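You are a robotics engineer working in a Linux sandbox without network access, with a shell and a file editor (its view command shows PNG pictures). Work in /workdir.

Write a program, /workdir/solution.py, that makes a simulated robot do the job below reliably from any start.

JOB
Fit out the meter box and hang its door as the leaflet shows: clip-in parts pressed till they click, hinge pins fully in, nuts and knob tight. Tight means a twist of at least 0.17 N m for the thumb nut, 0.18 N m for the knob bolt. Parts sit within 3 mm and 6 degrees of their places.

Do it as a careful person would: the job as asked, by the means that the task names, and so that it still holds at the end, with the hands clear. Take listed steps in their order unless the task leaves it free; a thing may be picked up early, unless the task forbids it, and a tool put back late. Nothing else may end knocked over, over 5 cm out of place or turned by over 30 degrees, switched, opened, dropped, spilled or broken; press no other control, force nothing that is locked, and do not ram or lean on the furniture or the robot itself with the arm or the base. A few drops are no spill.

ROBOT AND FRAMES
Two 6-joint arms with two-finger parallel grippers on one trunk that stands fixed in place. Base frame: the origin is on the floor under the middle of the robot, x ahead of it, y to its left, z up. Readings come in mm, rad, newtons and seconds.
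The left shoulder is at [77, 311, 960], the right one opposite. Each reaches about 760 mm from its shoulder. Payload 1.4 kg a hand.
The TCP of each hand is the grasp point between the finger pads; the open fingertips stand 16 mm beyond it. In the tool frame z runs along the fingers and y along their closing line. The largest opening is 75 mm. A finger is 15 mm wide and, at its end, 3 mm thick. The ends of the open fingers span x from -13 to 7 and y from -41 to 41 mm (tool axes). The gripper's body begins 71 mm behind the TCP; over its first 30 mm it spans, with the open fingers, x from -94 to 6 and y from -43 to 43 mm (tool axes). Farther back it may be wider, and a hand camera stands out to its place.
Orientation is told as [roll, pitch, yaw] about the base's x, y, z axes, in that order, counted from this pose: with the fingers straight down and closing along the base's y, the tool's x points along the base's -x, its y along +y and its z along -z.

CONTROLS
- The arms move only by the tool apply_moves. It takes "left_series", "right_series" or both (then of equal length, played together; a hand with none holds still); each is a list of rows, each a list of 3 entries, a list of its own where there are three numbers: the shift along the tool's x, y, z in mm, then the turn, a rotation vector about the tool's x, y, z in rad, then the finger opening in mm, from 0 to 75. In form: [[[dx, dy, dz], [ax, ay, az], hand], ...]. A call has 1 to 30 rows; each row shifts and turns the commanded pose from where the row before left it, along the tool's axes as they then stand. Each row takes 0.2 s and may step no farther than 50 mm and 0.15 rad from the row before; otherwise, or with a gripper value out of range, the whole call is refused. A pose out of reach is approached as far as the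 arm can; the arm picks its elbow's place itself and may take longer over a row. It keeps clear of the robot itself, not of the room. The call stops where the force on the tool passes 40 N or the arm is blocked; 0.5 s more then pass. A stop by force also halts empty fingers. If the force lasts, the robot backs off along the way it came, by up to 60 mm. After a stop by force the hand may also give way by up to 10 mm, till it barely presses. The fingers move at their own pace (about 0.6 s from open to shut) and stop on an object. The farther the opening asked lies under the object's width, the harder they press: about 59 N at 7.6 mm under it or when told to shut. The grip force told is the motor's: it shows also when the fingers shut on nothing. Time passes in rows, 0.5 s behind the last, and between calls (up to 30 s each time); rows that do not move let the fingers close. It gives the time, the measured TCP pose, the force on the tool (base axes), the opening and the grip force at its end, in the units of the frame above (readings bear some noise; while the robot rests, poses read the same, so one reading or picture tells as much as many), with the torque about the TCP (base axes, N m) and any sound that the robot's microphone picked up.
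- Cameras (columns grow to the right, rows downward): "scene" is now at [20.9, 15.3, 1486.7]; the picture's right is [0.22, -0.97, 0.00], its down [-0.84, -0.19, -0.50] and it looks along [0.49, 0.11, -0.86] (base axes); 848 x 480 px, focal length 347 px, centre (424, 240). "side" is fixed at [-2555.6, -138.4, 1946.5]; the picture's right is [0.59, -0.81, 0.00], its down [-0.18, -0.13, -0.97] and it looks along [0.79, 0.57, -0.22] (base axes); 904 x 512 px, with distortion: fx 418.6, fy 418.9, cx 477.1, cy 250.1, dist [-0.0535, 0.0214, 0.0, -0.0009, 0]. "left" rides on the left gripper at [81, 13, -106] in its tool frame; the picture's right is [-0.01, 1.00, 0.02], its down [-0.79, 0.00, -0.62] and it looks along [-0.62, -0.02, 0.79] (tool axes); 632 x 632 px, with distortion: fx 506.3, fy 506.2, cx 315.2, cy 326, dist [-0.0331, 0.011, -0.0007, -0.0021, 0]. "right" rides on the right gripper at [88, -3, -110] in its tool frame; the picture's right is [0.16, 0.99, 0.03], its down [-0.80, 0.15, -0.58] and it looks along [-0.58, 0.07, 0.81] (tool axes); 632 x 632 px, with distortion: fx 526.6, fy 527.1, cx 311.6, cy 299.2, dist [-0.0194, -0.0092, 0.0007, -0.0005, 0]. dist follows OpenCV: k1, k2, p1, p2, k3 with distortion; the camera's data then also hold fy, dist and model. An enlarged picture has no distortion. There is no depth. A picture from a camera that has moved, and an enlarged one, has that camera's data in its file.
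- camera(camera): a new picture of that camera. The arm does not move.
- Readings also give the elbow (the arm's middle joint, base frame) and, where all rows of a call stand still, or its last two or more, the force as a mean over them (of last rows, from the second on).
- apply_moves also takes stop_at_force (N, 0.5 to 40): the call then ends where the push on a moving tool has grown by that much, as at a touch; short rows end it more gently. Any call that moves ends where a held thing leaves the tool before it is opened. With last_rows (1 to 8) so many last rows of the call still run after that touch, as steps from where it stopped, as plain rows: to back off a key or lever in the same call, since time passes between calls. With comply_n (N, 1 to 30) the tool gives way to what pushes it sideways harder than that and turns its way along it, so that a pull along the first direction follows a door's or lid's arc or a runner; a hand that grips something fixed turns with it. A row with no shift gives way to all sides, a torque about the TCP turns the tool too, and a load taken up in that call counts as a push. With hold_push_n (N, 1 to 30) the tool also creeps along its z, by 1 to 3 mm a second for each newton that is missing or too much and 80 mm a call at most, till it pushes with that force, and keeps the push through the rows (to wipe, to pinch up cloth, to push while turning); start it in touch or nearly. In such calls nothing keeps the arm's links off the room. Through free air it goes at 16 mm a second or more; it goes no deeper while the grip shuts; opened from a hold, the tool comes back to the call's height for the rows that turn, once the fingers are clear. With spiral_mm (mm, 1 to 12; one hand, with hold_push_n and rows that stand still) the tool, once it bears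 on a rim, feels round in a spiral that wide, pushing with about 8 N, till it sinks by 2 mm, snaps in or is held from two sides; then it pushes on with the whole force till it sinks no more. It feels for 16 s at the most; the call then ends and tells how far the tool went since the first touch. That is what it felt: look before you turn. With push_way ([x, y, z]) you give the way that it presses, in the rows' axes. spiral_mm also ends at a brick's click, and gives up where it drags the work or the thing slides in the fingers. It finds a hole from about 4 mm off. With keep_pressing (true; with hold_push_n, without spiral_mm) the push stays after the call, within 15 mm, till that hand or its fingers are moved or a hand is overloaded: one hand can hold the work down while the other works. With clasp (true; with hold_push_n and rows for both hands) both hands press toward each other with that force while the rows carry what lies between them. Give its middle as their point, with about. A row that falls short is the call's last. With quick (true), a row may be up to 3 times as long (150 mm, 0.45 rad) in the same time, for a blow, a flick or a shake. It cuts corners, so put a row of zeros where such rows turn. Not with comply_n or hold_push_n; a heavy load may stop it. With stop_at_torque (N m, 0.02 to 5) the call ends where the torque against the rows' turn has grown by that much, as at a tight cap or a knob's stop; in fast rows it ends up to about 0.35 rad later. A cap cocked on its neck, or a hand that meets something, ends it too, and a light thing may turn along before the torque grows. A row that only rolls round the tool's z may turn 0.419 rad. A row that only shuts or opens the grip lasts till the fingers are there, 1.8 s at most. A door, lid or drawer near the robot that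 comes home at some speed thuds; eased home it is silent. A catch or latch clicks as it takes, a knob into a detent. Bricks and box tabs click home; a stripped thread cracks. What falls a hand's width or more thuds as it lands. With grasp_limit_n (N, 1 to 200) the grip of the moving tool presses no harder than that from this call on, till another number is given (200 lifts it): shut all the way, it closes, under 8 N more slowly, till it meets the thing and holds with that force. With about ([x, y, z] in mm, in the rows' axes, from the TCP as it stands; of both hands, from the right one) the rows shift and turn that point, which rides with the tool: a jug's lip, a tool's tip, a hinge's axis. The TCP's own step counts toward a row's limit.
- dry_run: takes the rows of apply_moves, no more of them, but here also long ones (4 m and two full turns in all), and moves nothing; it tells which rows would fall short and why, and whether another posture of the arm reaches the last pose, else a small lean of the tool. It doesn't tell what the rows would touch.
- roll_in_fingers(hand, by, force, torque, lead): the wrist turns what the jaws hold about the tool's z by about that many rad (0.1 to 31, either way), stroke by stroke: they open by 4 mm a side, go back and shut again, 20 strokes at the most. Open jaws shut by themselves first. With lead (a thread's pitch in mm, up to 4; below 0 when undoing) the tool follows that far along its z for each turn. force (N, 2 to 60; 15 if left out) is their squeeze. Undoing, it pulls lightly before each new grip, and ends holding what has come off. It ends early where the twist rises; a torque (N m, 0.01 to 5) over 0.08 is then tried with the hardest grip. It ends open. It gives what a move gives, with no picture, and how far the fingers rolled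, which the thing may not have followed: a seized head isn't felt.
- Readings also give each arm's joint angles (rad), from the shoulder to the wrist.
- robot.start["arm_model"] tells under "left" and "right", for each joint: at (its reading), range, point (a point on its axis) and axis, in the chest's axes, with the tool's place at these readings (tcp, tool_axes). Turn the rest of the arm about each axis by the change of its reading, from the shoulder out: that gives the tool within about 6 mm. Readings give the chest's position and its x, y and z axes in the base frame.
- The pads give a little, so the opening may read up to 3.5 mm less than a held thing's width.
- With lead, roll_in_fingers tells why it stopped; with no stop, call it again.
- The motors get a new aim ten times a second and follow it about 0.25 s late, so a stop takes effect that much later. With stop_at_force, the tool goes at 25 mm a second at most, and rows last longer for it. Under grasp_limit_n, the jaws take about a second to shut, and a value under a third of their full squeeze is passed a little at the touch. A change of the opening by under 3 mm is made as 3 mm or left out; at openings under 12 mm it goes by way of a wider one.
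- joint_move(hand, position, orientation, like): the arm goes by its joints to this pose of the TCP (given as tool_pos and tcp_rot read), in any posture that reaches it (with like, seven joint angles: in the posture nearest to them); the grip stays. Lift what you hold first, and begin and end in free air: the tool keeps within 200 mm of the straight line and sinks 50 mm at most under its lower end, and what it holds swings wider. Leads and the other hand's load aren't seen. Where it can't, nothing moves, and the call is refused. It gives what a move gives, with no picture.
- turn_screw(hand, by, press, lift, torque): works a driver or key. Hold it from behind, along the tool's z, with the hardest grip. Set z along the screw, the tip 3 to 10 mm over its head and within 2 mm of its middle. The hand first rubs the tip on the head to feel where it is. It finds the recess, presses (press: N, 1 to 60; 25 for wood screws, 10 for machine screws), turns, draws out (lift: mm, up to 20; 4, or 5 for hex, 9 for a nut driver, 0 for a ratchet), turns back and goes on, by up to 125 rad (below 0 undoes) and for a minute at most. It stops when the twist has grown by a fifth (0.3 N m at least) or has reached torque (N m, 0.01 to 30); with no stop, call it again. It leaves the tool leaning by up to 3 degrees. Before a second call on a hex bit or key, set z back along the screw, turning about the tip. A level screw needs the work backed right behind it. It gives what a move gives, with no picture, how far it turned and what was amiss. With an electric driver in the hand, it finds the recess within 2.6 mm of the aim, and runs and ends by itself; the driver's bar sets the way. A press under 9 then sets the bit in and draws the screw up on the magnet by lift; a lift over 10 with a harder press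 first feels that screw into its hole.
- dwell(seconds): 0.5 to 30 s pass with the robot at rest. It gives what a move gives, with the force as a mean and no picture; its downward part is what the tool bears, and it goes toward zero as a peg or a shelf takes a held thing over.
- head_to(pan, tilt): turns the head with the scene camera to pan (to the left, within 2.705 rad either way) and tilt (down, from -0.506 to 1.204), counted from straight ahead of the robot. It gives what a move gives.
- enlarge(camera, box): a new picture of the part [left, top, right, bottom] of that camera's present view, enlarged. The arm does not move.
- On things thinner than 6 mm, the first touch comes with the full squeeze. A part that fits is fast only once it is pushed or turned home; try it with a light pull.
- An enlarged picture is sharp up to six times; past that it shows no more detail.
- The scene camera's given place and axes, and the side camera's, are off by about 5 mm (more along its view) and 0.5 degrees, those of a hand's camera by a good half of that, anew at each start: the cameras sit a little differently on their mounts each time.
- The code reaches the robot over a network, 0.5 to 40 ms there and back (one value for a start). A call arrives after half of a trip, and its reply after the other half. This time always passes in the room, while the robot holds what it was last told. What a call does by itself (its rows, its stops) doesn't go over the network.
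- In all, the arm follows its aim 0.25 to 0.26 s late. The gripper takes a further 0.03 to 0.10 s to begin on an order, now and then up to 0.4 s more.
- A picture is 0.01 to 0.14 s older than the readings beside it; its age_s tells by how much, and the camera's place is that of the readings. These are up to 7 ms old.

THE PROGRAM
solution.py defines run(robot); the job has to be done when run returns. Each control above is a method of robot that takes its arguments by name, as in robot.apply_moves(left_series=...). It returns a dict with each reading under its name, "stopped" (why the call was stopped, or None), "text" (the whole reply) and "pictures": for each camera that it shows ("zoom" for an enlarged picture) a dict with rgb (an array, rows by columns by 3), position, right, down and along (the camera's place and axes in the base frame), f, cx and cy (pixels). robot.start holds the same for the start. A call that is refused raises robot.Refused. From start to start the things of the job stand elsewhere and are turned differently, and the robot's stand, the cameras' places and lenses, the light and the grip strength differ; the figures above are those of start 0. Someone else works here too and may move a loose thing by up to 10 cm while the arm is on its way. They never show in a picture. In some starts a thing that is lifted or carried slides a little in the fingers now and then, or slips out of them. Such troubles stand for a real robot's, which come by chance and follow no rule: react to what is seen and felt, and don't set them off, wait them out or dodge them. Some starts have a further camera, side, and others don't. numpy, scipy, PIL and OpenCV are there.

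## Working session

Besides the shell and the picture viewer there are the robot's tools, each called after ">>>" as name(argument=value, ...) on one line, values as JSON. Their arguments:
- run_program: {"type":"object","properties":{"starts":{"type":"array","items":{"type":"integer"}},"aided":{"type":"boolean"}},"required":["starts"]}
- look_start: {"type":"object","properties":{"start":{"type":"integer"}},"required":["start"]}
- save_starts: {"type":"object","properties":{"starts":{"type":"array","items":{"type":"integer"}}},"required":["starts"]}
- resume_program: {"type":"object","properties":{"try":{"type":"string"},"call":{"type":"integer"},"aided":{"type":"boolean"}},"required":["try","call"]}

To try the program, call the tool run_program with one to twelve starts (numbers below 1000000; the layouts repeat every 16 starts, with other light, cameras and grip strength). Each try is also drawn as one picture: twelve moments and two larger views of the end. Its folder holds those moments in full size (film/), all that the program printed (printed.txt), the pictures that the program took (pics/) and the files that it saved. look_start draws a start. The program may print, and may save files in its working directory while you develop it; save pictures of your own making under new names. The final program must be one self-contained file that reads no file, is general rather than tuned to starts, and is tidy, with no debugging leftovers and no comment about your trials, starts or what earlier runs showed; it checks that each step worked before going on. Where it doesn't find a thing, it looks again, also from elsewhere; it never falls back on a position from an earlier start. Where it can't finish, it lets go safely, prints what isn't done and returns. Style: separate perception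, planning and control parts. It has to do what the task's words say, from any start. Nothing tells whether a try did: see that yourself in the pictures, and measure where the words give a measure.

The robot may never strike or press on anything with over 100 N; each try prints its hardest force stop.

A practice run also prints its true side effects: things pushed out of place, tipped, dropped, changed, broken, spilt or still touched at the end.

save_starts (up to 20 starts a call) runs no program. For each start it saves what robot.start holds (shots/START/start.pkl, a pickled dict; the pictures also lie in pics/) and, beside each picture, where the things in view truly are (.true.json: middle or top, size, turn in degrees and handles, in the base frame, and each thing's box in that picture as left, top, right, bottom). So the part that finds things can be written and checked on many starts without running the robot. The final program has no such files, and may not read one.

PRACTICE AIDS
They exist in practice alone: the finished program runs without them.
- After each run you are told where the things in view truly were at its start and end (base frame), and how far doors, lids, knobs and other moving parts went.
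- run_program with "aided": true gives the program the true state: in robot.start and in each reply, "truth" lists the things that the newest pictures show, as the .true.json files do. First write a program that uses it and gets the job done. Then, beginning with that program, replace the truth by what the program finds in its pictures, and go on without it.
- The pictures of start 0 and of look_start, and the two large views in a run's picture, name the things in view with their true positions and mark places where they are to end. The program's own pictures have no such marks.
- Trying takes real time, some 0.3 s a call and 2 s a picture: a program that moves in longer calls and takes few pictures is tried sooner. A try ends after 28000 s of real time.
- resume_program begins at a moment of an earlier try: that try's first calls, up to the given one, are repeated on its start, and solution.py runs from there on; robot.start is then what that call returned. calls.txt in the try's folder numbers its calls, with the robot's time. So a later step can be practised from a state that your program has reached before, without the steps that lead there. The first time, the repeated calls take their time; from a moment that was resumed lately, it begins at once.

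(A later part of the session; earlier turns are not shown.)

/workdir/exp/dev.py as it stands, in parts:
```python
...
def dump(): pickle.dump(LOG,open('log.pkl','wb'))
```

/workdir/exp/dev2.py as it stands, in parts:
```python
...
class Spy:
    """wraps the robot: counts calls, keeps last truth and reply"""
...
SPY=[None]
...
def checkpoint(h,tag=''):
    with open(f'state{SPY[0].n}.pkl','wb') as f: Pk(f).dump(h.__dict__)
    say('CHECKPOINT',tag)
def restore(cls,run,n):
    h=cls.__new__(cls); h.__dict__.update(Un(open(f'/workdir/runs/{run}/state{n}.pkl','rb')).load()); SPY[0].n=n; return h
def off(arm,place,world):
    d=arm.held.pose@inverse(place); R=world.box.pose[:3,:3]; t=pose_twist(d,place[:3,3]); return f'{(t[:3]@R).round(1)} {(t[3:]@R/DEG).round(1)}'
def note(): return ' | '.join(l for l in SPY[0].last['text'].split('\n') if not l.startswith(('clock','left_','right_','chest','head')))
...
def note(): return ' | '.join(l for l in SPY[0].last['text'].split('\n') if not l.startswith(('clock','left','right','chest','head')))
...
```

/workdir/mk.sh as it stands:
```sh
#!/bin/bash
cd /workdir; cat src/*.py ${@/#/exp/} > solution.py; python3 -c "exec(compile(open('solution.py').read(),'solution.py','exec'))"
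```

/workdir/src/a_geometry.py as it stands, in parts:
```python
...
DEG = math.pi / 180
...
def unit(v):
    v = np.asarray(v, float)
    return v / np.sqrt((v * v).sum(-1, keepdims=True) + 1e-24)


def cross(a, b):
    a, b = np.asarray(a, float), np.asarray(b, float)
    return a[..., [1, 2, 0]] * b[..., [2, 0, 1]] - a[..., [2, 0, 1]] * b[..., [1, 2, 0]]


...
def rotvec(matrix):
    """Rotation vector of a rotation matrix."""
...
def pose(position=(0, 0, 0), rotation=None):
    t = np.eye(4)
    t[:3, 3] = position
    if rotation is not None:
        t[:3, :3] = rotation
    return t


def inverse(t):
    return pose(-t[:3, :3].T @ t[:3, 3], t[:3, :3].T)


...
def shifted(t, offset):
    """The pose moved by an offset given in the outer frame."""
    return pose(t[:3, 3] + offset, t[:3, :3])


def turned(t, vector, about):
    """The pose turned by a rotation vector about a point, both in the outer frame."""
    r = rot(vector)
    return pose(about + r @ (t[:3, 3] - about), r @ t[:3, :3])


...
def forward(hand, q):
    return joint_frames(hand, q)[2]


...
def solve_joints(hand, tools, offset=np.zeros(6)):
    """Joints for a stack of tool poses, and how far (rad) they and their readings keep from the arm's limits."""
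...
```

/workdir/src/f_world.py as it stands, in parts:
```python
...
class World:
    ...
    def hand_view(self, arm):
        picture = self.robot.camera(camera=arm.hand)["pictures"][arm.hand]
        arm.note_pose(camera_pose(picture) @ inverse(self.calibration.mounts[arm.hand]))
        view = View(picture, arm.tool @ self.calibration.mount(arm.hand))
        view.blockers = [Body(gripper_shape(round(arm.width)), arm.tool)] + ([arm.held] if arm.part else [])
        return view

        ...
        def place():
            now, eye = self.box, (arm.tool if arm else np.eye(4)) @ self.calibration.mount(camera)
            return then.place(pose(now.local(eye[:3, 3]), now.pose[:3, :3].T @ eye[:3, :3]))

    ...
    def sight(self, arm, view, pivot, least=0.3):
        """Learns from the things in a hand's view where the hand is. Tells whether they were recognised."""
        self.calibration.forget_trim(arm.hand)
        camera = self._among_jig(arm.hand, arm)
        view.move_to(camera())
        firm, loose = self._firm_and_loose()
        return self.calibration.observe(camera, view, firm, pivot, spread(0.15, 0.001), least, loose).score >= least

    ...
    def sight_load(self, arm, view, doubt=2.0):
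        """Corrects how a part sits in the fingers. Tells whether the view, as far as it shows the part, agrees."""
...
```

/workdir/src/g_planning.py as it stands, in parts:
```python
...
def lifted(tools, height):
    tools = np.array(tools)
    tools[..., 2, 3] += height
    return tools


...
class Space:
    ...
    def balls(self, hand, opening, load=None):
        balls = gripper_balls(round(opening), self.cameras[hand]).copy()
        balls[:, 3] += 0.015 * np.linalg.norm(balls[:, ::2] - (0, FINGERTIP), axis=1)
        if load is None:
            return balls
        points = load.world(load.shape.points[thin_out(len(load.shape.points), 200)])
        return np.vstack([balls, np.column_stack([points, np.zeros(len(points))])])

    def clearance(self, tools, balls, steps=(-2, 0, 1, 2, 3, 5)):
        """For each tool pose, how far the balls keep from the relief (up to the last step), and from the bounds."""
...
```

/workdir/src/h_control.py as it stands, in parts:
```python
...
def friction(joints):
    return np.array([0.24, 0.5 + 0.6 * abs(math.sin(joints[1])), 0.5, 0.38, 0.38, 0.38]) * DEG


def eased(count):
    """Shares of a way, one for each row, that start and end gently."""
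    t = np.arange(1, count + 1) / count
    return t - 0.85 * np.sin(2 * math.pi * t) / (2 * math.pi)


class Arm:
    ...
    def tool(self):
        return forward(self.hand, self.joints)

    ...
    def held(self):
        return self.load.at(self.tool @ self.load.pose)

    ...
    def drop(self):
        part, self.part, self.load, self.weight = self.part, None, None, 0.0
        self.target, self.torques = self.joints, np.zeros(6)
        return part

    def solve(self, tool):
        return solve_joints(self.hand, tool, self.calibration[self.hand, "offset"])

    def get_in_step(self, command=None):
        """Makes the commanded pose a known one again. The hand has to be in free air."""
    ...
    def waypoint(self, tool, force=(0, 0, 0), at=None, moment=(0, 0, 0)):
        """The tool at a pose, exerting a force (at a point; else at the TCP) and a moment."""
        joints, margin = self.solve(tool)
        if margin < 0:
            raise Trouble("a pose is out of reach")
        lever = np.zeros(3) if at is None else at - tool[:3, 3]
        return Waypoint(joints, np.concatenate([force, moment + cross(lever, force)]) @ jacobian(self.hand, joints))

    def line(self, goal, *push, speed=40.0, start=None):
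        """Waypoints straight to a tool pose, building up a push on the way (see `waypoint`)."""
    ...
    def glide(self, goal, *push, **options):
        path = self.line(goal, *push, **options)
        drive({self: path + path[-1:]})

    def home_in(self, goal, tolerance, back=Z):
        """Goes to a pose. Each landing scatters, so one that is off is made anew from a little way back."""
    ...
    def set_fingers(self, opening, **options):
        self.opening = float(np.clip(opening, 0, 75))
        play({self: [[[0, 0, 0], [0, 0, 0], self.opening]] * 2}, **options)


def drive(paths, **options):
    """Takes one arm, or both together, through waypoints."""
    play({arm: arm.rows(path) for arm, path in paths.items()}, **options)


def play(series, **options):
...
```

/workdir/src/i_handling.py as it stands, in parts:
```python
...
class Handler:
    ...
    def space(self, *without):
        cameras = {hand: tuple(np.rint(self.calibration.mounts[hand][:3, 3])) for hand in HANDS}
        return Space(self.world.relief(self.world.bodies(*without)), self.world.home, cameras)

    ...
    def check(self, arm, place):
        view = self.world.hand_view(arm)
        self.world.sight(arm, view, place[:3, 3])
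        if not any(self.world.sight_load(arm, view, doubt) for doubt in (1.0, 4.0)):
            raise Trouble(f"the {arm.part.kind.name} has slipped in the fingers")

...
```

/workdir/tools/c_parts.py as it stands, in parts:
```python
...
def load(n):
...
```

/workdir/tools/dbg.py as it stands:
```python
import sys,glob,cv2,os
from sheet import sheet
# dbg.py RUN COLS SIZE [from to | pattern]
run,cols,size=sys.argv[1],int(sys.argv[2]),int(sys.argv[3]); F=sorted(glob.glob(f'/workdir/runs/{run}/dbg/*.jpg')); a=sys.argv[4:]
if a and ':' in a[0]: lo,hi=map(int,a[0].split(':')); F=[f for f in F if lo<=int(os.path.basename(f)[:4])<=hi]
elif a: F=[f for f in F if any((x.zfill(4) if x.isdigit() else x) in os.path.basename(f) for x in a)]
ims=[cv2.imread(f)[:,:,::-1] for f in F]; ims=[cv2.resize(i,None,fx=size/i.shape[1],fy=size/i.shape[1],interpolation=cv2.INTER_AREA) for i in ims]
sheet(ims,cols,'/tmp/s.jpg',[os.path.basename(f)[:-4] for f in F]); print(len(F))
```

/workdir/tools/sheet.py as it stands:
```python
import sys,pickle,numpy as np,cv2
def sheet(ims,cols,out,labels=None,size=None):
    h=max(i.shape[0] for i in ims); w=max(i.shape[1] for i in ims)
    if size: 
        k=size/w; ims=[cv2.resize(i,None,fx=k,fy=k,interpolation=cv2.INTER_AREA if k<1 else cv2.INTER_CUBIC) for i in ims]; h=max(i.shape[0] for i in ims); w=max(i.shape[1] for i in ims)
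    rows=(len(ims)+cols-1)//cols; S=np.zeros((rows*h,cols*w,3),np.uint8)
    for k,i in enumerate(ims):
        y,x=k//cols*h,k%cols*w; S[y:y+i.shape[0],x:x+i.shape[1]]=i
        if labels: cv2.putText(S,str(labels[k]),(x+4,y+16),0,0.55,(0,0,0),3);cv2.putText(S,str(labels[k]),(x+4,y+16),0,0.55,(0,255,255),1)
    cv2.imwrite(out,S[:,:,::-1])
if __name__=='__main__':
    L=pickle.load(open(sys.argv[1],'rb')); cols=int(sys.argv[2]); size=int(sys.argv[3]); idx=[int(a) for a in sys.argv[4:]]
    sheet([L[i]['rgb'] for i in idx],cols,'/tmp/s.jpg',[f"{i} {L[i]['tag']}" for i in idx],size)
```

View /tmp/s.jpg

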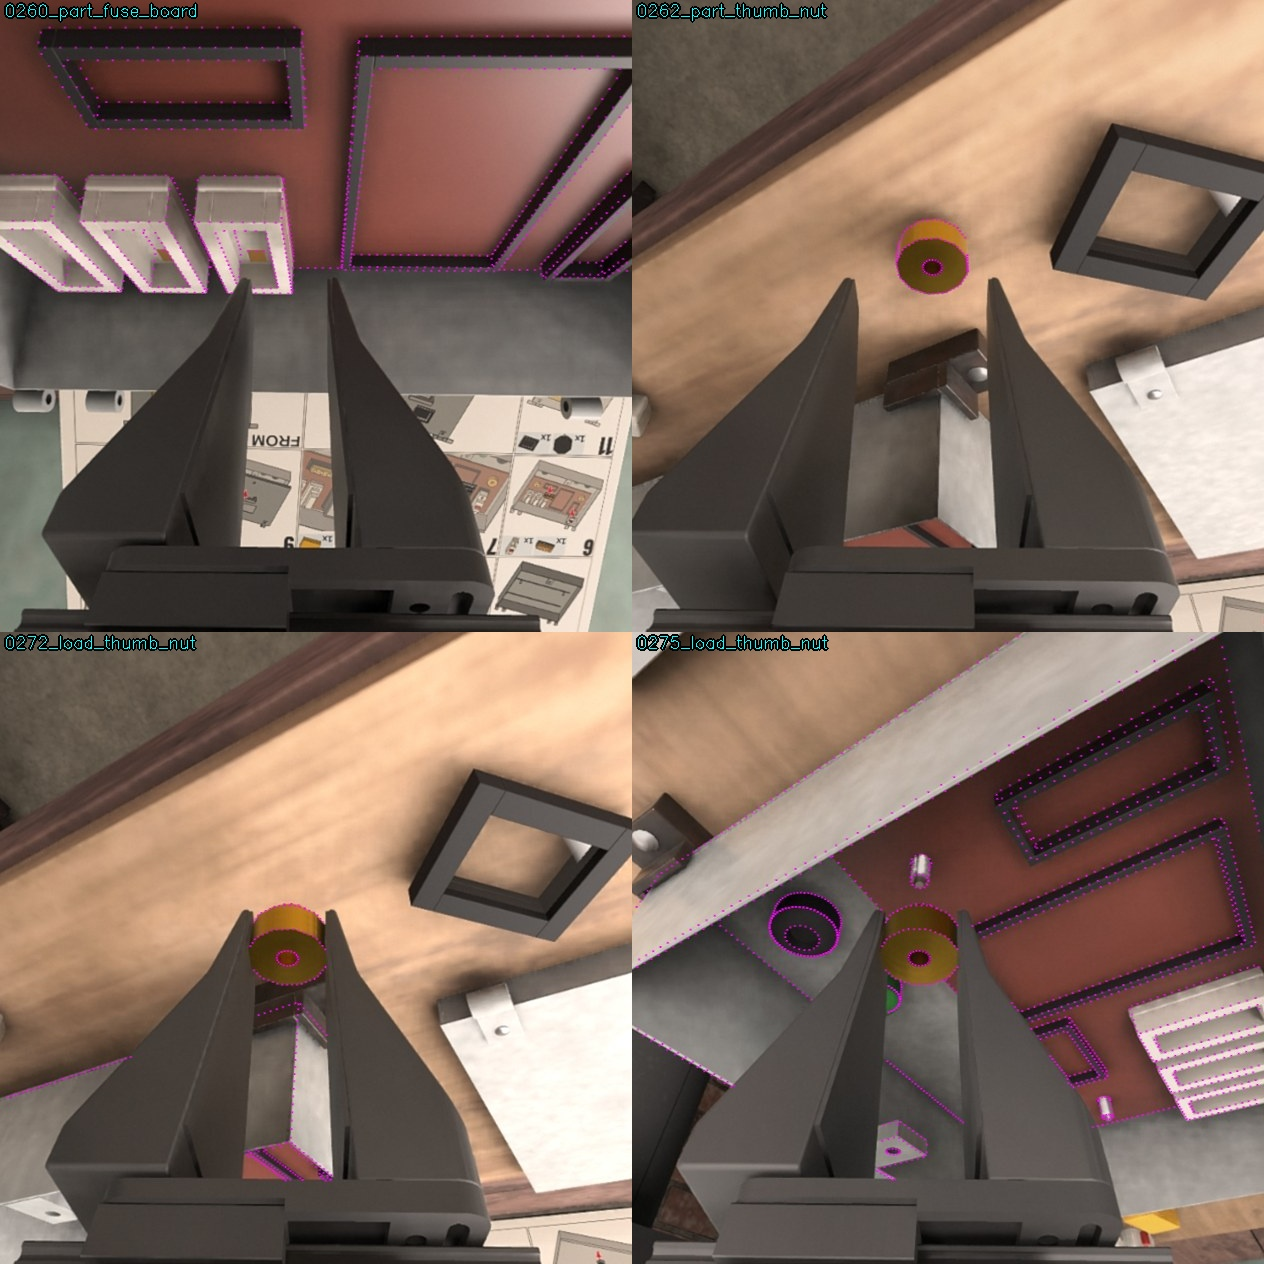

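```bash
cd /workdir && cat > exp/e9.py <<'E'
def tr(name):
    return [{k:v for k,v in t.items() if k not in('box','size','name','camera')} for t in SPY[0].truth if name in t.get('name','')] if isinstance(SPY[0].truth,list) else SPY[0].truth
def run(robot):
    robot=SPY[0]=Spy(robot); h=restore(Handler,'017_start0',275); w=h.world; arm=h.arms['left']; place=h.place; R=place[:3,:3]
    s0=say; globals()['say']=lambda *a:None
    T=place@inverse(arm.load.pose); c=place[:3,3]; sp=h.space()
    A=np.arange(-180,181,15)*DEG; Ts=np.array([turned(T,a*Z,c) for a in A])
    print('lean',math.acos(-T[2,2])/DEG); print(arm.solve(Ts)[1]); print(sp.clearance(Ts,sp.balls('left',30)).min(1))
    arm.home_in(lifted(T,15),1.0); h.check(arm,place); s0(off(arm,place,w)); T=place@inverse(arm.load.pose)
    print(str(robot.truth)[:900])
    arm.glide(lifted(T,8),speed=10); h.check(arm,place); s0(off(arm,place,w),note())
    arm.glide(lifted(T,8),-3*Z,c); h.check(arm,place); s0(off(arm,place,w),note())
    checkpoint(h)
    for a in (-30,-60):
        G=turned(lifted(T,8),a*DEG*Z,c); arm.glide(G,-3*Z,c); h.check(arm,place); s0(a,off(arm,place,w),note())
E
./mk.sh dev2.py e9.py
```

```text
(no output)
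```

>>> resume_program(try="017_start0", call=275, aided=true)

```text
start 0: the program crashed; ended at 477 s after 11 calls; force stops 0; side effects: meter nut1 is still touched; picture: runs/019_start0/film.png
truly, at the start (base frame, mm): fuse board middle [674.0, -261.0, 766.0], turned -65.0 degrees; case door middle [596.0, 370.0, 777.0], turned 91.0 degrees; hinge pin middle [406.0, 432.0, 778.0], turned 88.0 degrees; hinge pin middle [451.0, 433.0, 778.0], turned 88.0 degrees; cable grommet middle [404.0, 174.0, 765.0], turned 21.0 degrees; cable grommet middle [435.0, 106.0, 765.0], turned -2.0 degrees; earth grommet middle [362.0, 326.0, 751.0], turned 11.0 degrees; thumb nut middle [435.0, -105.0, 765.0], turned -48.0 degrees; thumb nut middle [365.0, -47.0, 750.0], turned -156.0 degrees; fuse carrier middle [415.0, 53.0, 764.0], turned 134.0 degrees; fuse carrier middle [418.0, -298.0, 764.0], turned 118.0 degrees; fuse carrier middle [450.0, -220.0, 764.0], turned 36.0 degrees; neutral link middle [390.0, -278.0, 766.0], turned 59.0 degrees; main switch middle [485.0, -316.0, 766.0], turned -151.0 degrees; electric meter middle [533.0, -130.0, 773.0], turned 119.0 degrees; terminal cover middle [519.0, -252.0, 765.0], turned -75.0 degrees
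truly, at the end (base frame, mm): fuse board middle [550.0, 72.0, 785.0], turned -90.0 degrees; case door middle [559.0, 370.0, 777.0], turned 90.0 degrees; cable grommet middle [461.0, 156.0, 773.0], turned 111.0 degrees; cable grommet middle [461.0, -11.0, 773.0], turned 174.0 degrees; earth grommet middle [461.0, 112.0, 774.0], turned 55.0 degrees; thumb nut middle [393.0, -104.0, 765.0], turned -49.0 degrees; thumb nut middle [513.0, 159.0, 799.0], turned 108.0 degrees; fuse carrier middle [375.0, 54.0, 764.0], turned 133.0 degrees; fuse carrier middle [375.0, -298.0, 764.0], turned 118.0 degrees; fuse carrier middle [408.0, -219.0, 764.0], turned 36.0 degrees; neutral link middle [347.0, -277.0, 766.0], turned 59.0 degrees; main switch middle [442.0, -316.0, 766.0], turned -152.0 degrees; electric meter middle [492.0, -130.0, 773.0], turned 119.0 degrees; terminal cover middle [477.0, -252.0, 765.0], turned -75.0 degrees; sight window middle [405.0, 286.0, 763.0], turned -134.0 degrees; meter case middle [531.0, 73.0, 800.0], turned -90.0 degrees
lean 7.430088954121149
[ 0.36  0.37  0.18 -0.09 -0.36 -0.63 -0.9  -1.05 -0.78 -0.5  -0.23  0.03  0.3   0.36  0.36  0.35  0.34  0.33  0.33  0.33  0.33  0.34  0.34  0.35  0.36]
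[-2.   -7.02  0.1  -7.02 -2.   -2.   -7.02  0.1   1.86  1.    1.86  1.86  1.86  1.86  1.86  1.86  1.86  1.86  0.47  1.    1.86  0.   -7.02 -2.   -2.  ]
[282 474s] [ 0.9 -1.9 13. ] [ 0.3 -0.  -0.1]
[{'name': 'fuse board', 'centre': [550.0, 72.0, 785.0], 'size': [227.0, 116.0, 18.0], 'yaw': -90.0, 'tilt': 0, 'foot_top_z': [776.0, 794.0]}, {'name': 'case door', 'centre': [559.0, 370.0, 777.0], 'size': [256.0, 210.0, 40.0], 'yaw': 90.0, 'tilt': 0, 'foot_top_z': [757.0, 797.0]}, {'name': 'hinge pin', 'centre': [369.0, 433.0, 778.0], 'size': [10.0, 10.0, 58.0], 'yaw': 178.0, 'tilt': 91, 'foot_top_z': [771.0, 785.0]}, {'name': 'hinge pin', 'centre': [414.0, 433.0, 778.0], 'size': [10.0, 10.0, 58.0], 'yaw': 178.0, 'tilt': 91, 'foot_top_z': [771.0, 785.0]}, {'name': 'cable grommet', 'centre': [461.0, 156.0, 773.0], 'size': [25.0, 24.0, 16.0], 'yaw': 111.0, 'tilt': 0, 'foot_top_z': [765.0, 781.0]}, {'name': 'cable grommet', 'centre': [461.0, -11.0, 773.0], 'size': [25.0, 24.0, 16.0], 'yaw': 174.0, 'tilt': 0, 'foot_top_z': [765.0, 781.0]}, {'name': 'earth grommet', 'centre': [461.0, 112.0, 7
[284 476s] [ 0.2 -2.2 11.2] [ 0.  -0.1 -0.1] 
[286 477s] [ 0.2 -2.1 11.2] [ 0.1 -0.1  0.3] 
Traceback (most recent call last):
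  File "solution.py", line 2064, in run
    G=turned(lifted(T,8),a*DEG*Z,c); arm.glide(G,-3*Z,c); h.check(arm,place); s0(a,off(arm,place,w),note())
                                     ~~~~~~~~~^^^^^^^^^^
  File "solution.py", line 1769, in glide
    path = self.line(goal, *push, **options)
  File "solution.py", line 1760, in line
    start, end = start or Waypoint(self.target, self.torques), self.waypoint(goal, *push)
                                                               ~~~~~~~~~~~~~^^^^^^^^^^^^^
  File "solution.py", line 1754, in waypoint
    raise Trouble("a pose is out of reach")
<run_path>.Trouble: a pose is out of reach
```

```bash
cd /workdir && cat > exp/e9.py <<'E'
def aim(arm,qs):
    rows=[]
    for q in qs:
        c=forward(arm.hand,q); ch=inverse(arm.command)@c; rows.append([ch[:3,3].tolist(),rotvec(ch).tolist(),arm.opening]); arm.command=c
    play({arm:rows})
def run(robot):
    robot=SPY[0]=Spy(robot); h=restore(Handler,'017_start0',275); w=h.world; arm=h.arms['left']; place=h.place; R=place[:3,:3]
    T=place@inverse(arm.load.pose); arm.glide(lifted(T,50)); rg=np.random.default_rng(1); L=[]
    def step(lead,n,tag):
        q0=arm.posture.reading.copy(); c0=solve_joints('left',arm.command)[0]; c1=q0+lead
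        aim(arm,[c0+(c1-c0)*s for s in eased(n)]+[c1]); L.append((tag,q0,c0,c1,arm.posture.reading.copy()))
    for k in range(12): step(np.zeros(6),2,-1)
    for j in (3,4,5,0,1,2):
        for k in range(26):
            lead=np.zeros(6); lead[j]=rg.choice([-1,1])*(friction(arm.joints)[j]+rg.uniform(0,.5)*DEG*(1 if j>2 else .5)); step(lead,3,j)
    pickle.dump(L,open('log.pkl','wb'))
E
./mk.sh dev2.py e9.py
```

```text
(no output)
```

>>> resume_program(try="017_start0", call=275, aided=true)

```text
start 0: the program ran to its end; ended at 682 s after 169 calls; force stops 0; side effects: meter nut1 is still touched; meter case is still touched; picture: runs/020_start0/film.png
truly, at the start (base frame, mm): fuse board middle [674.0, -261.0, 766.0], turned -65.0 degrees; case door middle [596.0, 370.0, 777.0], turned 91.0 degrees; hinge pin middle [406.0, 432.0, 778.0], turned 88.0 degrees; hinge pin middle [451.0, 433.0, 778.0], turned 88.0 degrees; cable grommet middle [404.0, 174.0, 765.0], turned 21.0 degrees; cable grommet middle [435.0, 106.0, 765.0], turned -2.0 degrees; earth grommet middle [362.0, 326.0, 751.0], turned 11.0 degrees; thumb nut middle [435.0, -105.0, 765.0], turned -48.0 degrees; thumb nut middle [365.0, -47.0, 750.0], turned -156.0 degrees; fuse carrier middle [415.0, 53.0, 764.0], turned 134.0 degrees; fuse carrier middle [418.0, -298.0, 764.0], turned 118.0 degrees; fuse carrier middle [450.0, -220.0, 764.0], turned 36.0 degrees; neutral link middle [390.0, -278.0, 766.0], turned 59.0 degrees; main switch middle [485.0, -316.0, 766.0], turned -151.0 degrees; electric meter middle [533.0, -130.0, 773.0], turned 119.0 degrees; terminal cover middle [519.0, -252.0, 765.0], turned -75.0 degrees
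truly, at the end (base frame, mm): fuse board middle [550.0, 72.0, 785.0], turned -90.0 degrees; case door middle [559.0, 370.0, 777.0], turned 90.0 degrees; cable grommet middle [461.0, 156.0, 773.0], turned 111.0 degrees; cable grommet middle [461.0, -11.0, 773.0], turned 174.0 degrees; earth grommet middle [461.0, 112.0, 774.0], turned 55.0 degrees; thumb nut middle [393.0, -104.0, 765.0], turned -49.0 degrees; thumb nut middle [507.0, 151.0, 800.0], turned 102.0 degrees; fuse carrier middle [375.0, 54.0, 764.0], turned 134.0 degrees; fuse carrier middle [375.0, -298.0, 764.0], turned 118.0 degrees; fuse carrier middle [408.0, -219.0, 764.0], turned 36.0 degrees; neutral link middle [347.0, -277.0, 766.0], turned 59.0 degrees; main switch middle [442.0, -316.0, 766.0], turned -153.0 degrees; electric meter middle [492.0, -130.0, 773.0], turned 119.0 degrees; terminal cover middle [477.0, -252.0, 765.0], turned -75.0 degrees; sight window middle [405.0, 286.0, 763.0], turned -134.0 degrees; knob bolt middle [392.0, 377.0, 784.0], turned -90.0 degrees
```

```bash
cd /workdir && python3 -c "
import pickle,numpy as np
np.set_printoptions(precision=2,suppress=True,linewidth=200)
L=pickle.load(open('runs/020_start0/log.pkl','rb')); D=np.pi/180
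for j in (-1,3,4,5,0,1,2):
    S=[l for l in L if l[0]==j]; mv=np.array([l[4]-l[1] for l in S])/D; ld=np.array([l[3]-l[1] for l in S])/D
    print(j,'rms move',np.sqrt((mv**2).mean(0)),'med',np.median(abs(mv),0))
    if j>=0:
        o=np.argsort(ld[:,j]); print(' lead',ld[o,j]); print(' move',mv[o,j])
    else: print(mv)
"
```

```text
-1 rms move [0.09 0.07 0.9  0.74 0.04 0.08] med [0.06 0.06 0.87 0.75 0.04 0.04]
[[-0.18 -0.06  1.16 -0.77 -0.05 -0.02]
 [-0.12 -0.06  1.29 -1.07 -0.02 -0.1 ]
 [-0.05  0.06  1.03 -0.81 -0.04 -0.01]
 [-0.05  0.04  1.12 -0.73  0.06  0.12]
 [-0.02 -0.04  0.83 -0.94 -0.04  0.13]
 [ 0.08  0.02  0.2  -0.16 -0.01  0.03]
 [ 0.03  0.05  0.54 -0.22  0.06  0.08]
 [-0.06 -0.11  1.15 -0.88 -0.02 -0.04]
 [-0.1   0.11  0.84 -0.64 -0.04 -0.17]
 [ 0.02 -0.09  0.32 -0.57  0.05  0.03]
 [-0.02  0.11  0.61 -0.6   0.04 -0.01]
 [-0.17 -0.06  0.9  -0.85  0.   -0.05]]
3 rms move [0.04 0.22 0.46 0.5  0.05 0.07] med [0.02 0.12 0.36 0.37 0.04 0.07]
 lead [-0.87 -0.86 -0.86 -0.76 -0.76 -0.69 -0.65 -0.64 -0.62 -0.61 -0.58 -0.58 -0.53 -0.45 -0.44  0.45  0.46  0.51  0.54  0.59  0.65  0.65  0.69  0.74  0.77  0.84]
 move [ 0.   -0.33 -1.16 -0.9  -0.3  -0.49 -0.54 -0.54 -0.08 -0.22 -0.36 -0.72 -0.57 -0.03 -0.22 -0.26 -0.42 -0.44 -0.09 -0.39 -0.01 -0.61 -0.1  -0.25 -0.88 -0.6 ]
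4 rms move [0.06 0.1  0.19 0.19 0.21 0.05] med [0.04 0.05 0.08 0.09 0.15 0.03]
 lead [-0.84 -0.81 -0.81 -0.8  -0.79 -0.78 -0.72 -0.7  -0.7  -0.7  -0.59 -0.51 -0.42  0.38  0.46  0.48  0.52  0.62  0.62  0.64  0.67  0.72  0.76  0.78  0.8   0.82]
 move [-0.37 -0.06 -0.17 -0.11 -0.4  -0.11 -0.   -0.46 -0.41 -0.19 -0.1   0.   -0.21 -0.    0.24  0.24  0.23 -0.03 -0.   -0.    0.13 -0.02  0.01  0.17  0.17  0.23]
5 rms move [0.04 0.13 0.25 0.26 0.06 0.24] med [0.03 0.06 0.13 0.13 0.04 0.15]
 lead [-0.76 -0.76 -0.71 -0.65 -0.59 -0.57 -0.57 -0.54 -0.51 -0.49 -0.48 -0.47 -0.44  0.41  0.5   0.51  0.51  0.57  0.58  0.6   0.7   0.7   0.71  0.79  0.79  0.82]
 move [-0.28 -0.29 -0.16 -0.22 -0.46 -0.33 -0.19 -0.12 -0.11  0.    0.06  0.01  0.03  0.1   0.14 -0.05  0.02  0.32  0.07  0.11  0.39  0.17  0.49  0.    0.32  0.39]
0 rms move [0.16 0.13 0.26 0.28 0.06 0.07] med [0.06 0.05 0.09 0.07 0.02 0.05]
 lead [-0.45 -0.43 -0.41 -0.38 -0.35 -0.34 -0.33 -0.32 -0.31 -0.29 -0.29 -0.27  0.26  0.27  0.28  0.31  0.31  0.35  0.37  0.37  0.39  0.42  0.42  0.44  0.44  0.47]
 move [-0.28  0.   -0.15  0.   -0.21 -0.25 -0.37  0.    0.   -0.25  0.03 -0.11 -0.04  0.04 -0.02  0.06  0.18  0.11  0.    0.02  0.02  0.23  0.05  0.26  0.26  0.  ]
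1 rms move [0.06 0.33 0.56 0.66 0.06 0.06] med [0.04 0.23 0.44 0.51 0.04 0.04]
 lead [-1.12 -1.11 -1.07 -1.06 -1.05 -1.04 -1.   -0.99 -0.97 -0.95 -0.93 -0.92 -0.87 -0.86 -0.85  0.91  0.93  0.97  0.98  0.99  1.01  1.02  1.04  1.07  1.13  1.13]
 move [-0.6  -0.16 -0.51 -0.32 -0.75 -0.36 -0.42 -0.25 -0.44 -0.22 -0.33 -0.4  -0.47 -0.54 -0.22 -0.07  0.23  0.05 -0.18 -0.08 -0.01 -0.    0.03  0.06  0.01 -0.02]
2 rms move [0.06 0.25 0.68 1.13 0.08 0.05] med [0.03 0.12 0.4  0.7  0.05 0.04]
 lead [-0.7  -0.7  -0.68 -0.67 -0.65 -0.64 -0.64 -0.62 -0.59 -0.56 -0.55 -0.54 -0.54 -0.54  0.53  0.55  0.56  0.57  0.61  0.63  0.63  0.65  0.65  0.74  0.74  0.74]
 move [0.3  0.16 0.32 0.28 0.01 0.08 0.07 0.18 0.06 0.02 0.03 0.62 0.19 0.19 0.8  0.61 0.59 1.14 0.98 1.19 1.25 1.17 0.48 1.1  0.69 1.08]
```

```bash
cd /workdir
cat > exp/e9.py <<'E'
def run(robot):
    robot=SPY[0]=Spy(robot); h=restore(Handler,'017_start0',275); w=h.world; arm=h.arms['left']; c=h.place[:3,3]; place=turned(h.place,60*DEG*Z,c); R=place[:3,:3]
    s0=say; globals()['say']=lambda *a:None
    top=c+10.5*Z; rg=np.random.default_rng(0)
    for mode in 'PPPPPPSSSSSTTTTT':
        T=lifted(place@inverse(arm.load.pose),10.5); arm.glide(lifted(T,8)); h.check(arm,place); a=off(arm,place,w); T=lifted(place@inverse(arm.load.pose),10.5)
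        if mode=='P': path=arm.line(T,speed=12); path+=arm.line(T,-3*Z,top,start=path[-1])
        if mode=='S':
            path=arm.line(T,-2*Z,top,speed=15)
            for k in range(22):
                t=k*2*math.pi/7; r=1.6*math.sin(math.pi*(k+1)/23); u=np.array([math.cos(t),math.sin(t),0]); path.append(arm.waypoint(shifted(T,r*u),-2.5*Z+1.0*cross(Z,u),top))
        if mode=='T':
            u=unit([*rg.standard_normal(2),0]); G=turned(T,-10*DEG*cross(Z,u),top)
            path=arm.line(shifted(G,-2.5*u+6*Z)); path+=arm.line(shifted(G,-2.5*u),-3*Z,top,speed=15,start=path[-1])
            path+=arm.line(G,-3*Z+4*u,top,speed=8,start=path[-1]); path+=arm.line(T,-3*Z+2*u,top,speed=20,start=path[-1]); path+=arm.line(T,-4*Z,top,start=path[-1])
        drive({arm:path+path[-1:]}); h.check(arm,place); s0(mode,len(path),a,'->',off(arm,place,w),note())
E
./mk.sh dev2.py e9.py
```

```text
(no output)
```

>>> resume_program(try="017_start0", call=275, aided=true)

```text
start 0: the program ran to its end; ended at 570 s after 68 calls; force stops 0; side effects: meter nut1 is still touched; picture: runs/021_start0/film.png
truly, at the start (base frame, mm): fuse board middle [674.0, -261.0, 766.0], turned -65.0 degrees; case door middle [596.0, 370.0, 777.0], turned 91.0 degrees; hinge pin middle [406.0, 432.0, 778.0], turned 88.0 degrees; hinge pin middle [451.0, 433.0, 778.0], turned 88.0 degrees; cable grommet middle [404.0, 174.0, 765.0], turned 21.0 degrees; cable grommet middle [435.0, 106.0, 765.0], turned -2.0 degrees; earth grommet middle [362.0, 326.0, 751.0], turned 11.0 degrees; thumb nut middle [435.0, -105.0, 765.0], turned -48.0 degrees; thumb nut middle [365.0, -47.0, 750.0], turned -156.0 degrees; fuse carrier middle [415.0, 53.0, 764.0], turned 134.0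 degrees; fuse carrier middle [418.0, -298.0, 764.0], turned 118.0 degrees; fuse carrier middle [450.0, -220.0, 764.0], turned 36.0 degrees; neutral link middle [390.0, -278.0, 766.0], turned 59.0 degrees; main switch middle [485.0, -316.0, 766.0], turned -151.0 degrees; electric meter middle [533.0, -130.0, 773.0], turned 119.0 degrees; terminal cover middle [519.0, -252.0, 765.0], turned -75.0 degrees
truly, at the end (base frame, mm): fuse board middle [551.0, 71.0, 785.0], turned -90.0 degrees; case door middle [559.0, 370.0, 777.0], turned 90.0 degrees; cable grommet middle [461.0, 155.0, 773.0], turned 111.0 degrees; cable grommet middle [461.0, -12.0, 773.0], turned 174.0 degrees; earth grommet middle [461.0, 111.0, 774.0], turned 54.0 degrees; thumb nut middle [393.0, -104.0, 765.0], turned -49.0 degrees; thumb nut middle [515.0, 158.0, 792.0], turned 169.0 degrees; fuse carrier middle [375.0, 54.0, 764.0], turned 133.0 degrees; fuse carrier middle [375.0, -298.0, 764.0], turned 118.0 degrees; fuse carrier middle [408.0, -219.0, 764.0], turned 36.0 degrees; neutral link middle [347.0, -277.0, 766.0], turned 59.0 degrees; main switch middle [442.0, -316.0, 766.0], turned -152.0 degrees; electric meter middle [492.0, -130.0, 773.0], turned 119.0 degrees; terminal cover middle [477.0, -252.0, 765.0], turned -75.0 degrees; sight window middle [405.0, 286.0, 763.0], turned -134.0 degrees; meter case middle [531.0, 72.0, 800.0], turned -90.0 degrees
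[279 469s] P 7 [ 2.2  2.  16.3] [ 0.5 -0.  -0.5] -> [0.1 0.  4.9] [ 0.3 -0.2 -0.2] 
[283 472s] P 7 [-0.4 -1.3 18.3] [ 0.1  0.1 -0.2] -> [0.  0.1 5. ] [ 0.4 -0.  -0.2] 
[287 476s] P 7 [ 0.1  0.2 16.6] [0.3 0.1 0.1] -> [0.  0.  4.8] [ 0.4 -0.  -0.1] 
[291 480s] P 7 [-1.3 -0.4 16.5] [0.1 0.3 0.1] -> [-0.  0.  5.] [ 0.2  0.  -0.2] 
[295 484s] P 7 [-0.8 -2.  12.1] [-0.1  0.2 -0.3] -> [ 0.1 -0.   4.9] [0.2 0.  0.2] 
[299 487s] P 7 [ 0.   0.  13.8] [ 0.2  0.3 -0.1] -> [0.1 0.  5. ] [ 0.3  0.1 -0.2] 
[303 495s] S 26 [-0.6 -1.7 15.7] [ 0.   0.4 -0.1] -> [-0.1 -0.   5. ] [ 0.2  0.  -0. ] 
[307 502s] S 26 [ 0.7 -0.4 16.6] [ 0.1  0.7 -0.3] -> [ 3.3 -0.4 11.6] [ 0.3 -0.3 -0.1] 
[311 510s] S 26 [-0.  -1.7 15.2] [-0.   0.1  0. ] -> [-0.1 -0.   5.1] [ 0.2  0.  -0. ] 
[315 517s] S 26 [ 0.8  2.5 17.6] [ 1.1  0.  -0. ] -> [-0.1  0.   5.1] [ 0.3  0.  -0. ] 
[319 525s] S 26 [-0.4 -0.7 14.3] [ 0.1  0.2 -0. ] -> [ 0.  -0.   4.9] [ 0.2 -0.1 -0.1] 
[324 534s] T 33 [-0.4 -1.  16.1] [0.1 0.4 0. ] -> [ -5.7 -11.6   0.5] [-1.7  0.6  0.5] 
[329 543s] T 33 [-2.6 -7.  11.7] [-1.7  1.7  0.2] -> [-0.6  8.8  9.7] [ 1.8  0.9 -0.1] 
[334 553s] T 34 [-0.2  2.8 19.4] [ 1.1 -0.   0. ] -> [ -7.5 -15.6   1.1] [-3.1  1.4  0.2] 
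[338 561s] T 28 [ 2.1 -4.9 16. ] [-0.4  0.7 -0.4] -> [ 6.3 -5.2  9.5] [-0.6 -0.6 -0.4] 
[343 570s] T 30 [ 1.4 -3.1 15.2] [-0.3 -0.4 -0.2] -> [-0.2 -0.3  5.2] [-0.1  0.1 -1. ]
```

```bash
cd /workdir
cat > exp/e9.py <<'E'
def tr(name): return [(t['centre'],t['yaw']) for t in SPY[0].truth if t['name']==name][-1:]
def twist(arm):
    q=arm.posture.reading; lag=solve_joints(arm.hand,arm.command)[0]-q; return (lag/DEG).round(1)[3:],SPY[0].last[arm.hand+'_wrist_torque'][2],SPY[0].last[arm.hand+'_grip_force'],arm.width
def run(robot):
    robot=SPY[0]=Spy(robot); h=restore(Handler,'017_start0',275); w=h.world; arm=h.arms['left']; c=h.place[:3,3]; place=turned(h.place,120*DEG*Z,c); R=place[:3,:3]
    s0=say; globals()['say']=lambda *a:None
    for k in range(5):
        T=lifted(place@inverse(arm.load.pose),10.5); arm.glide(lifted(T,8)); h.check(arm,place); T=lifted(place@inverse(arm.load.pose),10.5)
        path=arm.line(T,speed=12); path+=arm.line(T,-3*Z,c,start=path[-1]); drive({arm:path+path[-1:]}); h.check(arm,place)
        if arm.held.pose[2,3]<c[2]+7: break
    T=place@inverse(arm.load.pose); z=5; last=9; F=12
    def arc(a,b,f): 
        p=[arm.waypoint(turned(lifted(T,z),(a+(b-a)*s)*DEG*Z,c),-f*Z,c) for s in eased(13)]; drive({arm:p+p[-1:]})
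    for k in range(28):
        arc(0,-90,1.5); tw=twist(arm); n=note(); v=w.hand_view(arm); w.sight(arm,v,c); w.sight_load(arm,v,2.0); z=arm.held.pose[2,3]-c[2]; s0(k,F,f'{z:.2f}',*tw,tr('thumb nut'),n)
        if z<0.6 and abs(last-z)<0.12: F=F*1.4
        if F>70: break
        last=z; arm.set_fingers(28); arc(-90,0,0); arm.set_fingers(0,grasp_limit_n=F)
E
./mk.sh dev2.py e9.py
```

```text
(no output)
```

>>> resume_program(try="017_start0", call=275, aided=true)

```text
start 0: the program crashed; ended at 755 s after 126 calls; force stops 0; side effects: meter nut1 is still touched; picture: runs/022_start0/film.png
truly, at the start (base frame, mm): fuse board middle [674.0, -261.0, 766.0], turned -65.0 degrees; case door middle [596.0, 370.0, 777.0], turned 91.0 degrees; hinge pin middle [406.0, 432.0, 778.0], turned 88.0 degrees; hinge pin middle [451.0, 433.0, 778.0], turned 88.0 degrees; cable grommet middle [404.0, 174.0, 765.0], turned 21.0 degrees; cable grommet middle [435.0, 106.0, 765.0], turned -2.0 degrees; earth grommet middle [362.0, 326.0, 751.0], turned 11.0 degrees; thumb nut middle [435.0, -105.0, 765.0], turned -48.0 degrees; thumb nut middle [365.0, -47.0, 750.0], turned -156.0 degrees; fuse carrier middle [415.0, 53.0, 764.0], turned 134.0 degrees; fuse carrier middle [418.0, -298.0, 764.0], turned 118.0 degrees; fuse carrier middle [450.0, -220.0, 764.0], turned 36.0 degrees; neutral link middle [390.0, -278.0, 766.0], turned 59.0 degrees; main switch middle [485.0, -316.0, 766.0], turned -151.0 degrees; electric meter middle [533.0, -130.0, 773.0], turned 119.0 degrees; terminal cover middle [519.0, -252.0, 765.0], turned -75.0 degrees
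truly, at the end (base frame, mm): fuse board middle [549.0, 72.0, 785.0], turned -90.0 degrees; case door middle [559.0, 370.0, 777.0], turned 90.0 degrees; cable grommet middle [461.0, 154.0, 773.0], turned 111.0 degrees; cable grommet middle [461.0, -12.0, 773.0], turned 174.0 degrees; earth grommet middle [461.0, 111.0, 774.0], turned 55.0 degrees; thumb nut middle [393.0, -104.0, 765.0], turned -49.0 degrees; thumb nut middle [515.0, 158.0, 787.0], turned 131.0 degrees; fuse carrier middle [375.0, 54.0, 764.0], turned 133.0 degrees; fuse carrier middle [375.0, -298.0, 764.0], turned 118.0 degrees; fuse carrier middle [408.0, -219.0, 764.0], turned 36.0 degrees; neutral link middle [347.0, -277.0, 766.0], turned 59.0 degrees; main switch middle [442.0, -316.0, 766.0], turned -152.0 degrees; electric meter middle [492.0, -130.0, 773.0], turned 119.0 degrees; terminal cover middle [477.0, -252.0, 765.0], turned -75.0 degrees; sight window middle [405.0, 286.0, 763.0], turned -134.0 degrees; meter case middle [531.0, 72.0, 800.0], turned -90.0 degrees
19.8 [([515.0, 158.0, 790.0], 158.0)] 
[327 578s] 9 12 1.81 [1.4 1.5 0.3] 0.07 12.8 19.8 [([515.0, 158.0, 790.0], 68.0)] 
[332 590s] 10 12 2.48 [1.4 1.9 0.9] 0.06 12.5 19.8 [([515.0, 158.0, 790.0], -22.0)] 
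[337 602s] 11 12 1.20 [2.1 1.  0.9] 0.04 12.7 19.8 [([515.0, 158.0, 789.0], -111.0)] 
[342 614s] 12 12 1.46 [2.  1.6 1.1] 0.1 11.7 19.8 [([515.0, 158.0, 789.0], 159.0)] 
[347 626s] 13 12 2.20 [2.2 1.6 1.1] 0.06 12.3 20.0 [([515.0, 159.0, 789.0], 69.0)] 
[352 637s] 14 12 1.14 [2.3 1.6 0.8] 0.06 12.6 19.8 [([515.0, 159.0, 789.0], -21.0)] 
[357 649s] 15 12 0.82 [2.8 1.3 1.2] 0.06 12.5 19.8 [([515.0, 159.0, 788.0], -111.0)] 
[362 662s] 16 12 0.93 [2.2 1.2 0.9] 0.04 12.5 19.8 [([515.0, 159.0, 788.0], 159.0)] 
[367 673s] 17 12 1.04 [2.3 1.6 1. ] 0.03 11.4 19.8 [([515.0, 159.0, 788.0], 68.0)] 
[372 685s] 18 12 1.12 [2.6 1.7 1.2] 0.07 12.7 19.8 [([515.0, 159.0, 788.0], -21.0)] 
[377 697s] 19 12 1.26 [2.6 1.7 1. ] 0.07 12.4 19.8 [([515.0, 159.0, 787.0], -111.0)] 
[382 709s] 20 12 1.01 [2.4 1.7 0.7] 0.04 12.5 19.8 [([515.0, 159.0, 787.0], 158.0)] 
[387 721s] 21 12 1.34 [3.4 0.3 1.7] 0.12 12.8 21.0 [([515.0, 159.0, 787.0], 131.0)] 
[392 732s] 22 12 3.22 [2.8 2.9 1.5] 0.16 12.5 20.5 [([515.0, 159.0, 787.0], 131.0)] 
[397 743s] 23 12 2.59 [2.9 2.7 1.3] 0.1 11.3 20.5 [([515.0, 159.0, 787.0], 131.0)] 
Traceback (most recent call last):
  File "solution.py", line 2064, in run
    arc(0,-90,1.5); tw=twist(arm); n=note(); v=w.hand_view(arm); w.sight(arm,v,c); w.sight_load(arm,v,2.0); z=arm.held.pose[2,3]-c[2]; s0(k,F,f'{z:.2f}',*tw,tr('thumb nut'),n)
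    ~~~^^^^^^^^^^^
  File "solution.py", line 2062, in arc
    p=[arm.waypoint(turned(lifted(T,z),(a+(b-a)*s)*DEG*Z,c),-f*Z,c) for s in eased(13)]; drive({arm:p+p[-1:]})
                                                                                         ~~~~~^^^^^^^^^^^^^^^^
  File "solution.py", line 1795, in drive
    play({arm: arm.rows(path) for arm, path in paths.items()}, **options)
    ~~~~^^^^^^^^^^^^^^^^^^^^^^^^^^^^^^^^^^^^^^^^^^^^^^^^^^^^^^^^^^^^^^^^^
  File "solution.py", line 1809, in play
    raise Trouble(f"the move was stopped: {reply['stopped']}")
<run_path>.Trouble: the move was stopped: stopped in row 18 (left hand): the held thing left the tool; the commanded pose is now the measured one
```

```bash
cd /workdir/tools && head -10 ../runs/022_start0/printed.txt; python3 dbg.py 022_start0 3 500 287 332 372 382 387 392
```

```text
[282 475s] 0 12 4.73 [0.8 0.3 0.4] 0.04 59.1 20.5 [([515.0, 159.0, 792.0], 138.0)] 
[287 487s] 1 12 5.15 [1.1 1.4 0.3] 0.04 10.9 21.2 [([515.0, 160.0, 792.0], 49.0)] 
[292 498s] 2 12 3.87 [1.4 1.5 0.7] 0.01 12.3 21.2 [([515.0, 159.0, 791.0], -39.0)] 
[297 509s] 3 12 3.86 [1.1 1.4 0.5] 0.05 11.4 21.0 [([515.0, 159.0, 791.0], -128.0)] 
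[302 520s] 4 12 3.12 [1.2 1.5 0.4] 0.03 10.0 21.0 [([515.0, 159.0, 791.0], 145.0)] 
[307 532s] 5 12 3.27 [1.4 1.6 0.5] 0.1 8.6 20.5 [([515.0, 159.0, 791.0], 61.0)] 
[312 543s] 6 12 2.95 [1.5 1.4 0.5] 0.0 8.5 20.0 [([515.0, 159.0, 791.0], -23.0)] 
[317 555s] 7 12 2.84 [1.6 1.6 0.7] 0.06 11.7 19.8 [([515.0, 158.0, 790.0], -112.0)] 
[322 566s] 8 12 2.17 [1.1 1.3 0.5] 0.06 12.2 19.8 [([515.0, 158.0, 790.0], 158.0)] 
[327 578s] 9 12 1.81 [1.4 1.5 0.3] 0.07 12.8 19.8 [([515.0, 158.0, 790.0], 68.0)] 
6
```

View /tmp/s.jpg

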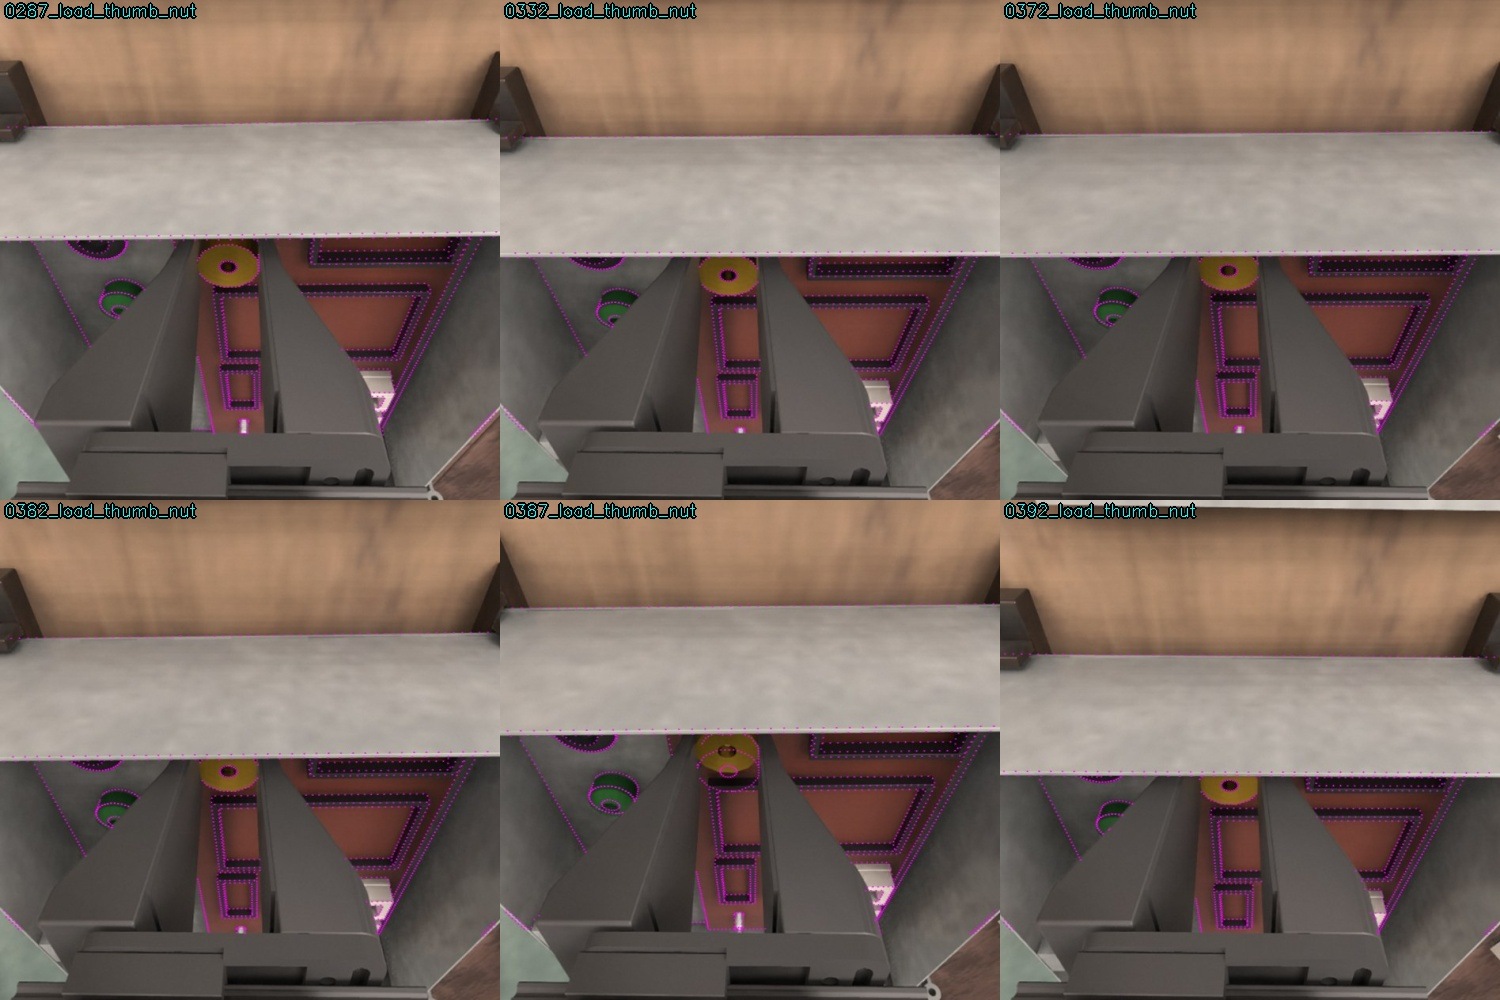

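```bash
cd /workdir
cat > exp/e9.py <<'E'
def tr(name): return [(t['centre'],t['yaw']) for t in SPY[0].truth if t['name']==name][-1:]
def twist(arm):
    q=arm.posture.reading; lag=solve_joints(arm.hand,arm.command)[0]-q; return (lag/DEG).round(1),SPY[0].last[arm.hand+'_wrist_torque'][2],SPY[0].last[arm.hand+'_grip_force'],arm.width
def run(robot):
    robot=SPY[0]=Spy(robot); h=restore(Handler,'017_start0',275); robot.n=387; w=h.world; arm=h.arms['left']; c=h.place[:3,3]; place=turned(h.place,105*DEG*Z,c); R=place[:3,:3]
    s0=say; globals()['say']=lambda *a:None
    arm.command=None; arm.note(robot.start); T=place@inverse(arm.load.pose); arm.drop(); arm.set_fingers(30); arm.get_in_step(); arm.glide(lifted(T,15)); w.sight(arm,w.hand_view(arm),c)
    for F in (12,18,25,35,47,200,200):
        arm.home_in(T,1.0); arm.set_fingers(0,grasp_limit_n=F); T0=arm.tool; arm.target=arm.joints
        for a in (0,4,8,14,22):
            arm.glide(turned(T0,-a*DEG*Z,c)); tw=twist(arm); n=note()
            if a in(8,22): robot.camera(camera='left')
            print(F,a,f'{rotvec(arm.tool@inverse(T0))[2]/DEG:.1f}',*tw,tr('thumb nut')[0][1],n)
        arm.set_fingers(30)
E
./mk.sh dev2.py e9.py
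```

```text
(no output)
```

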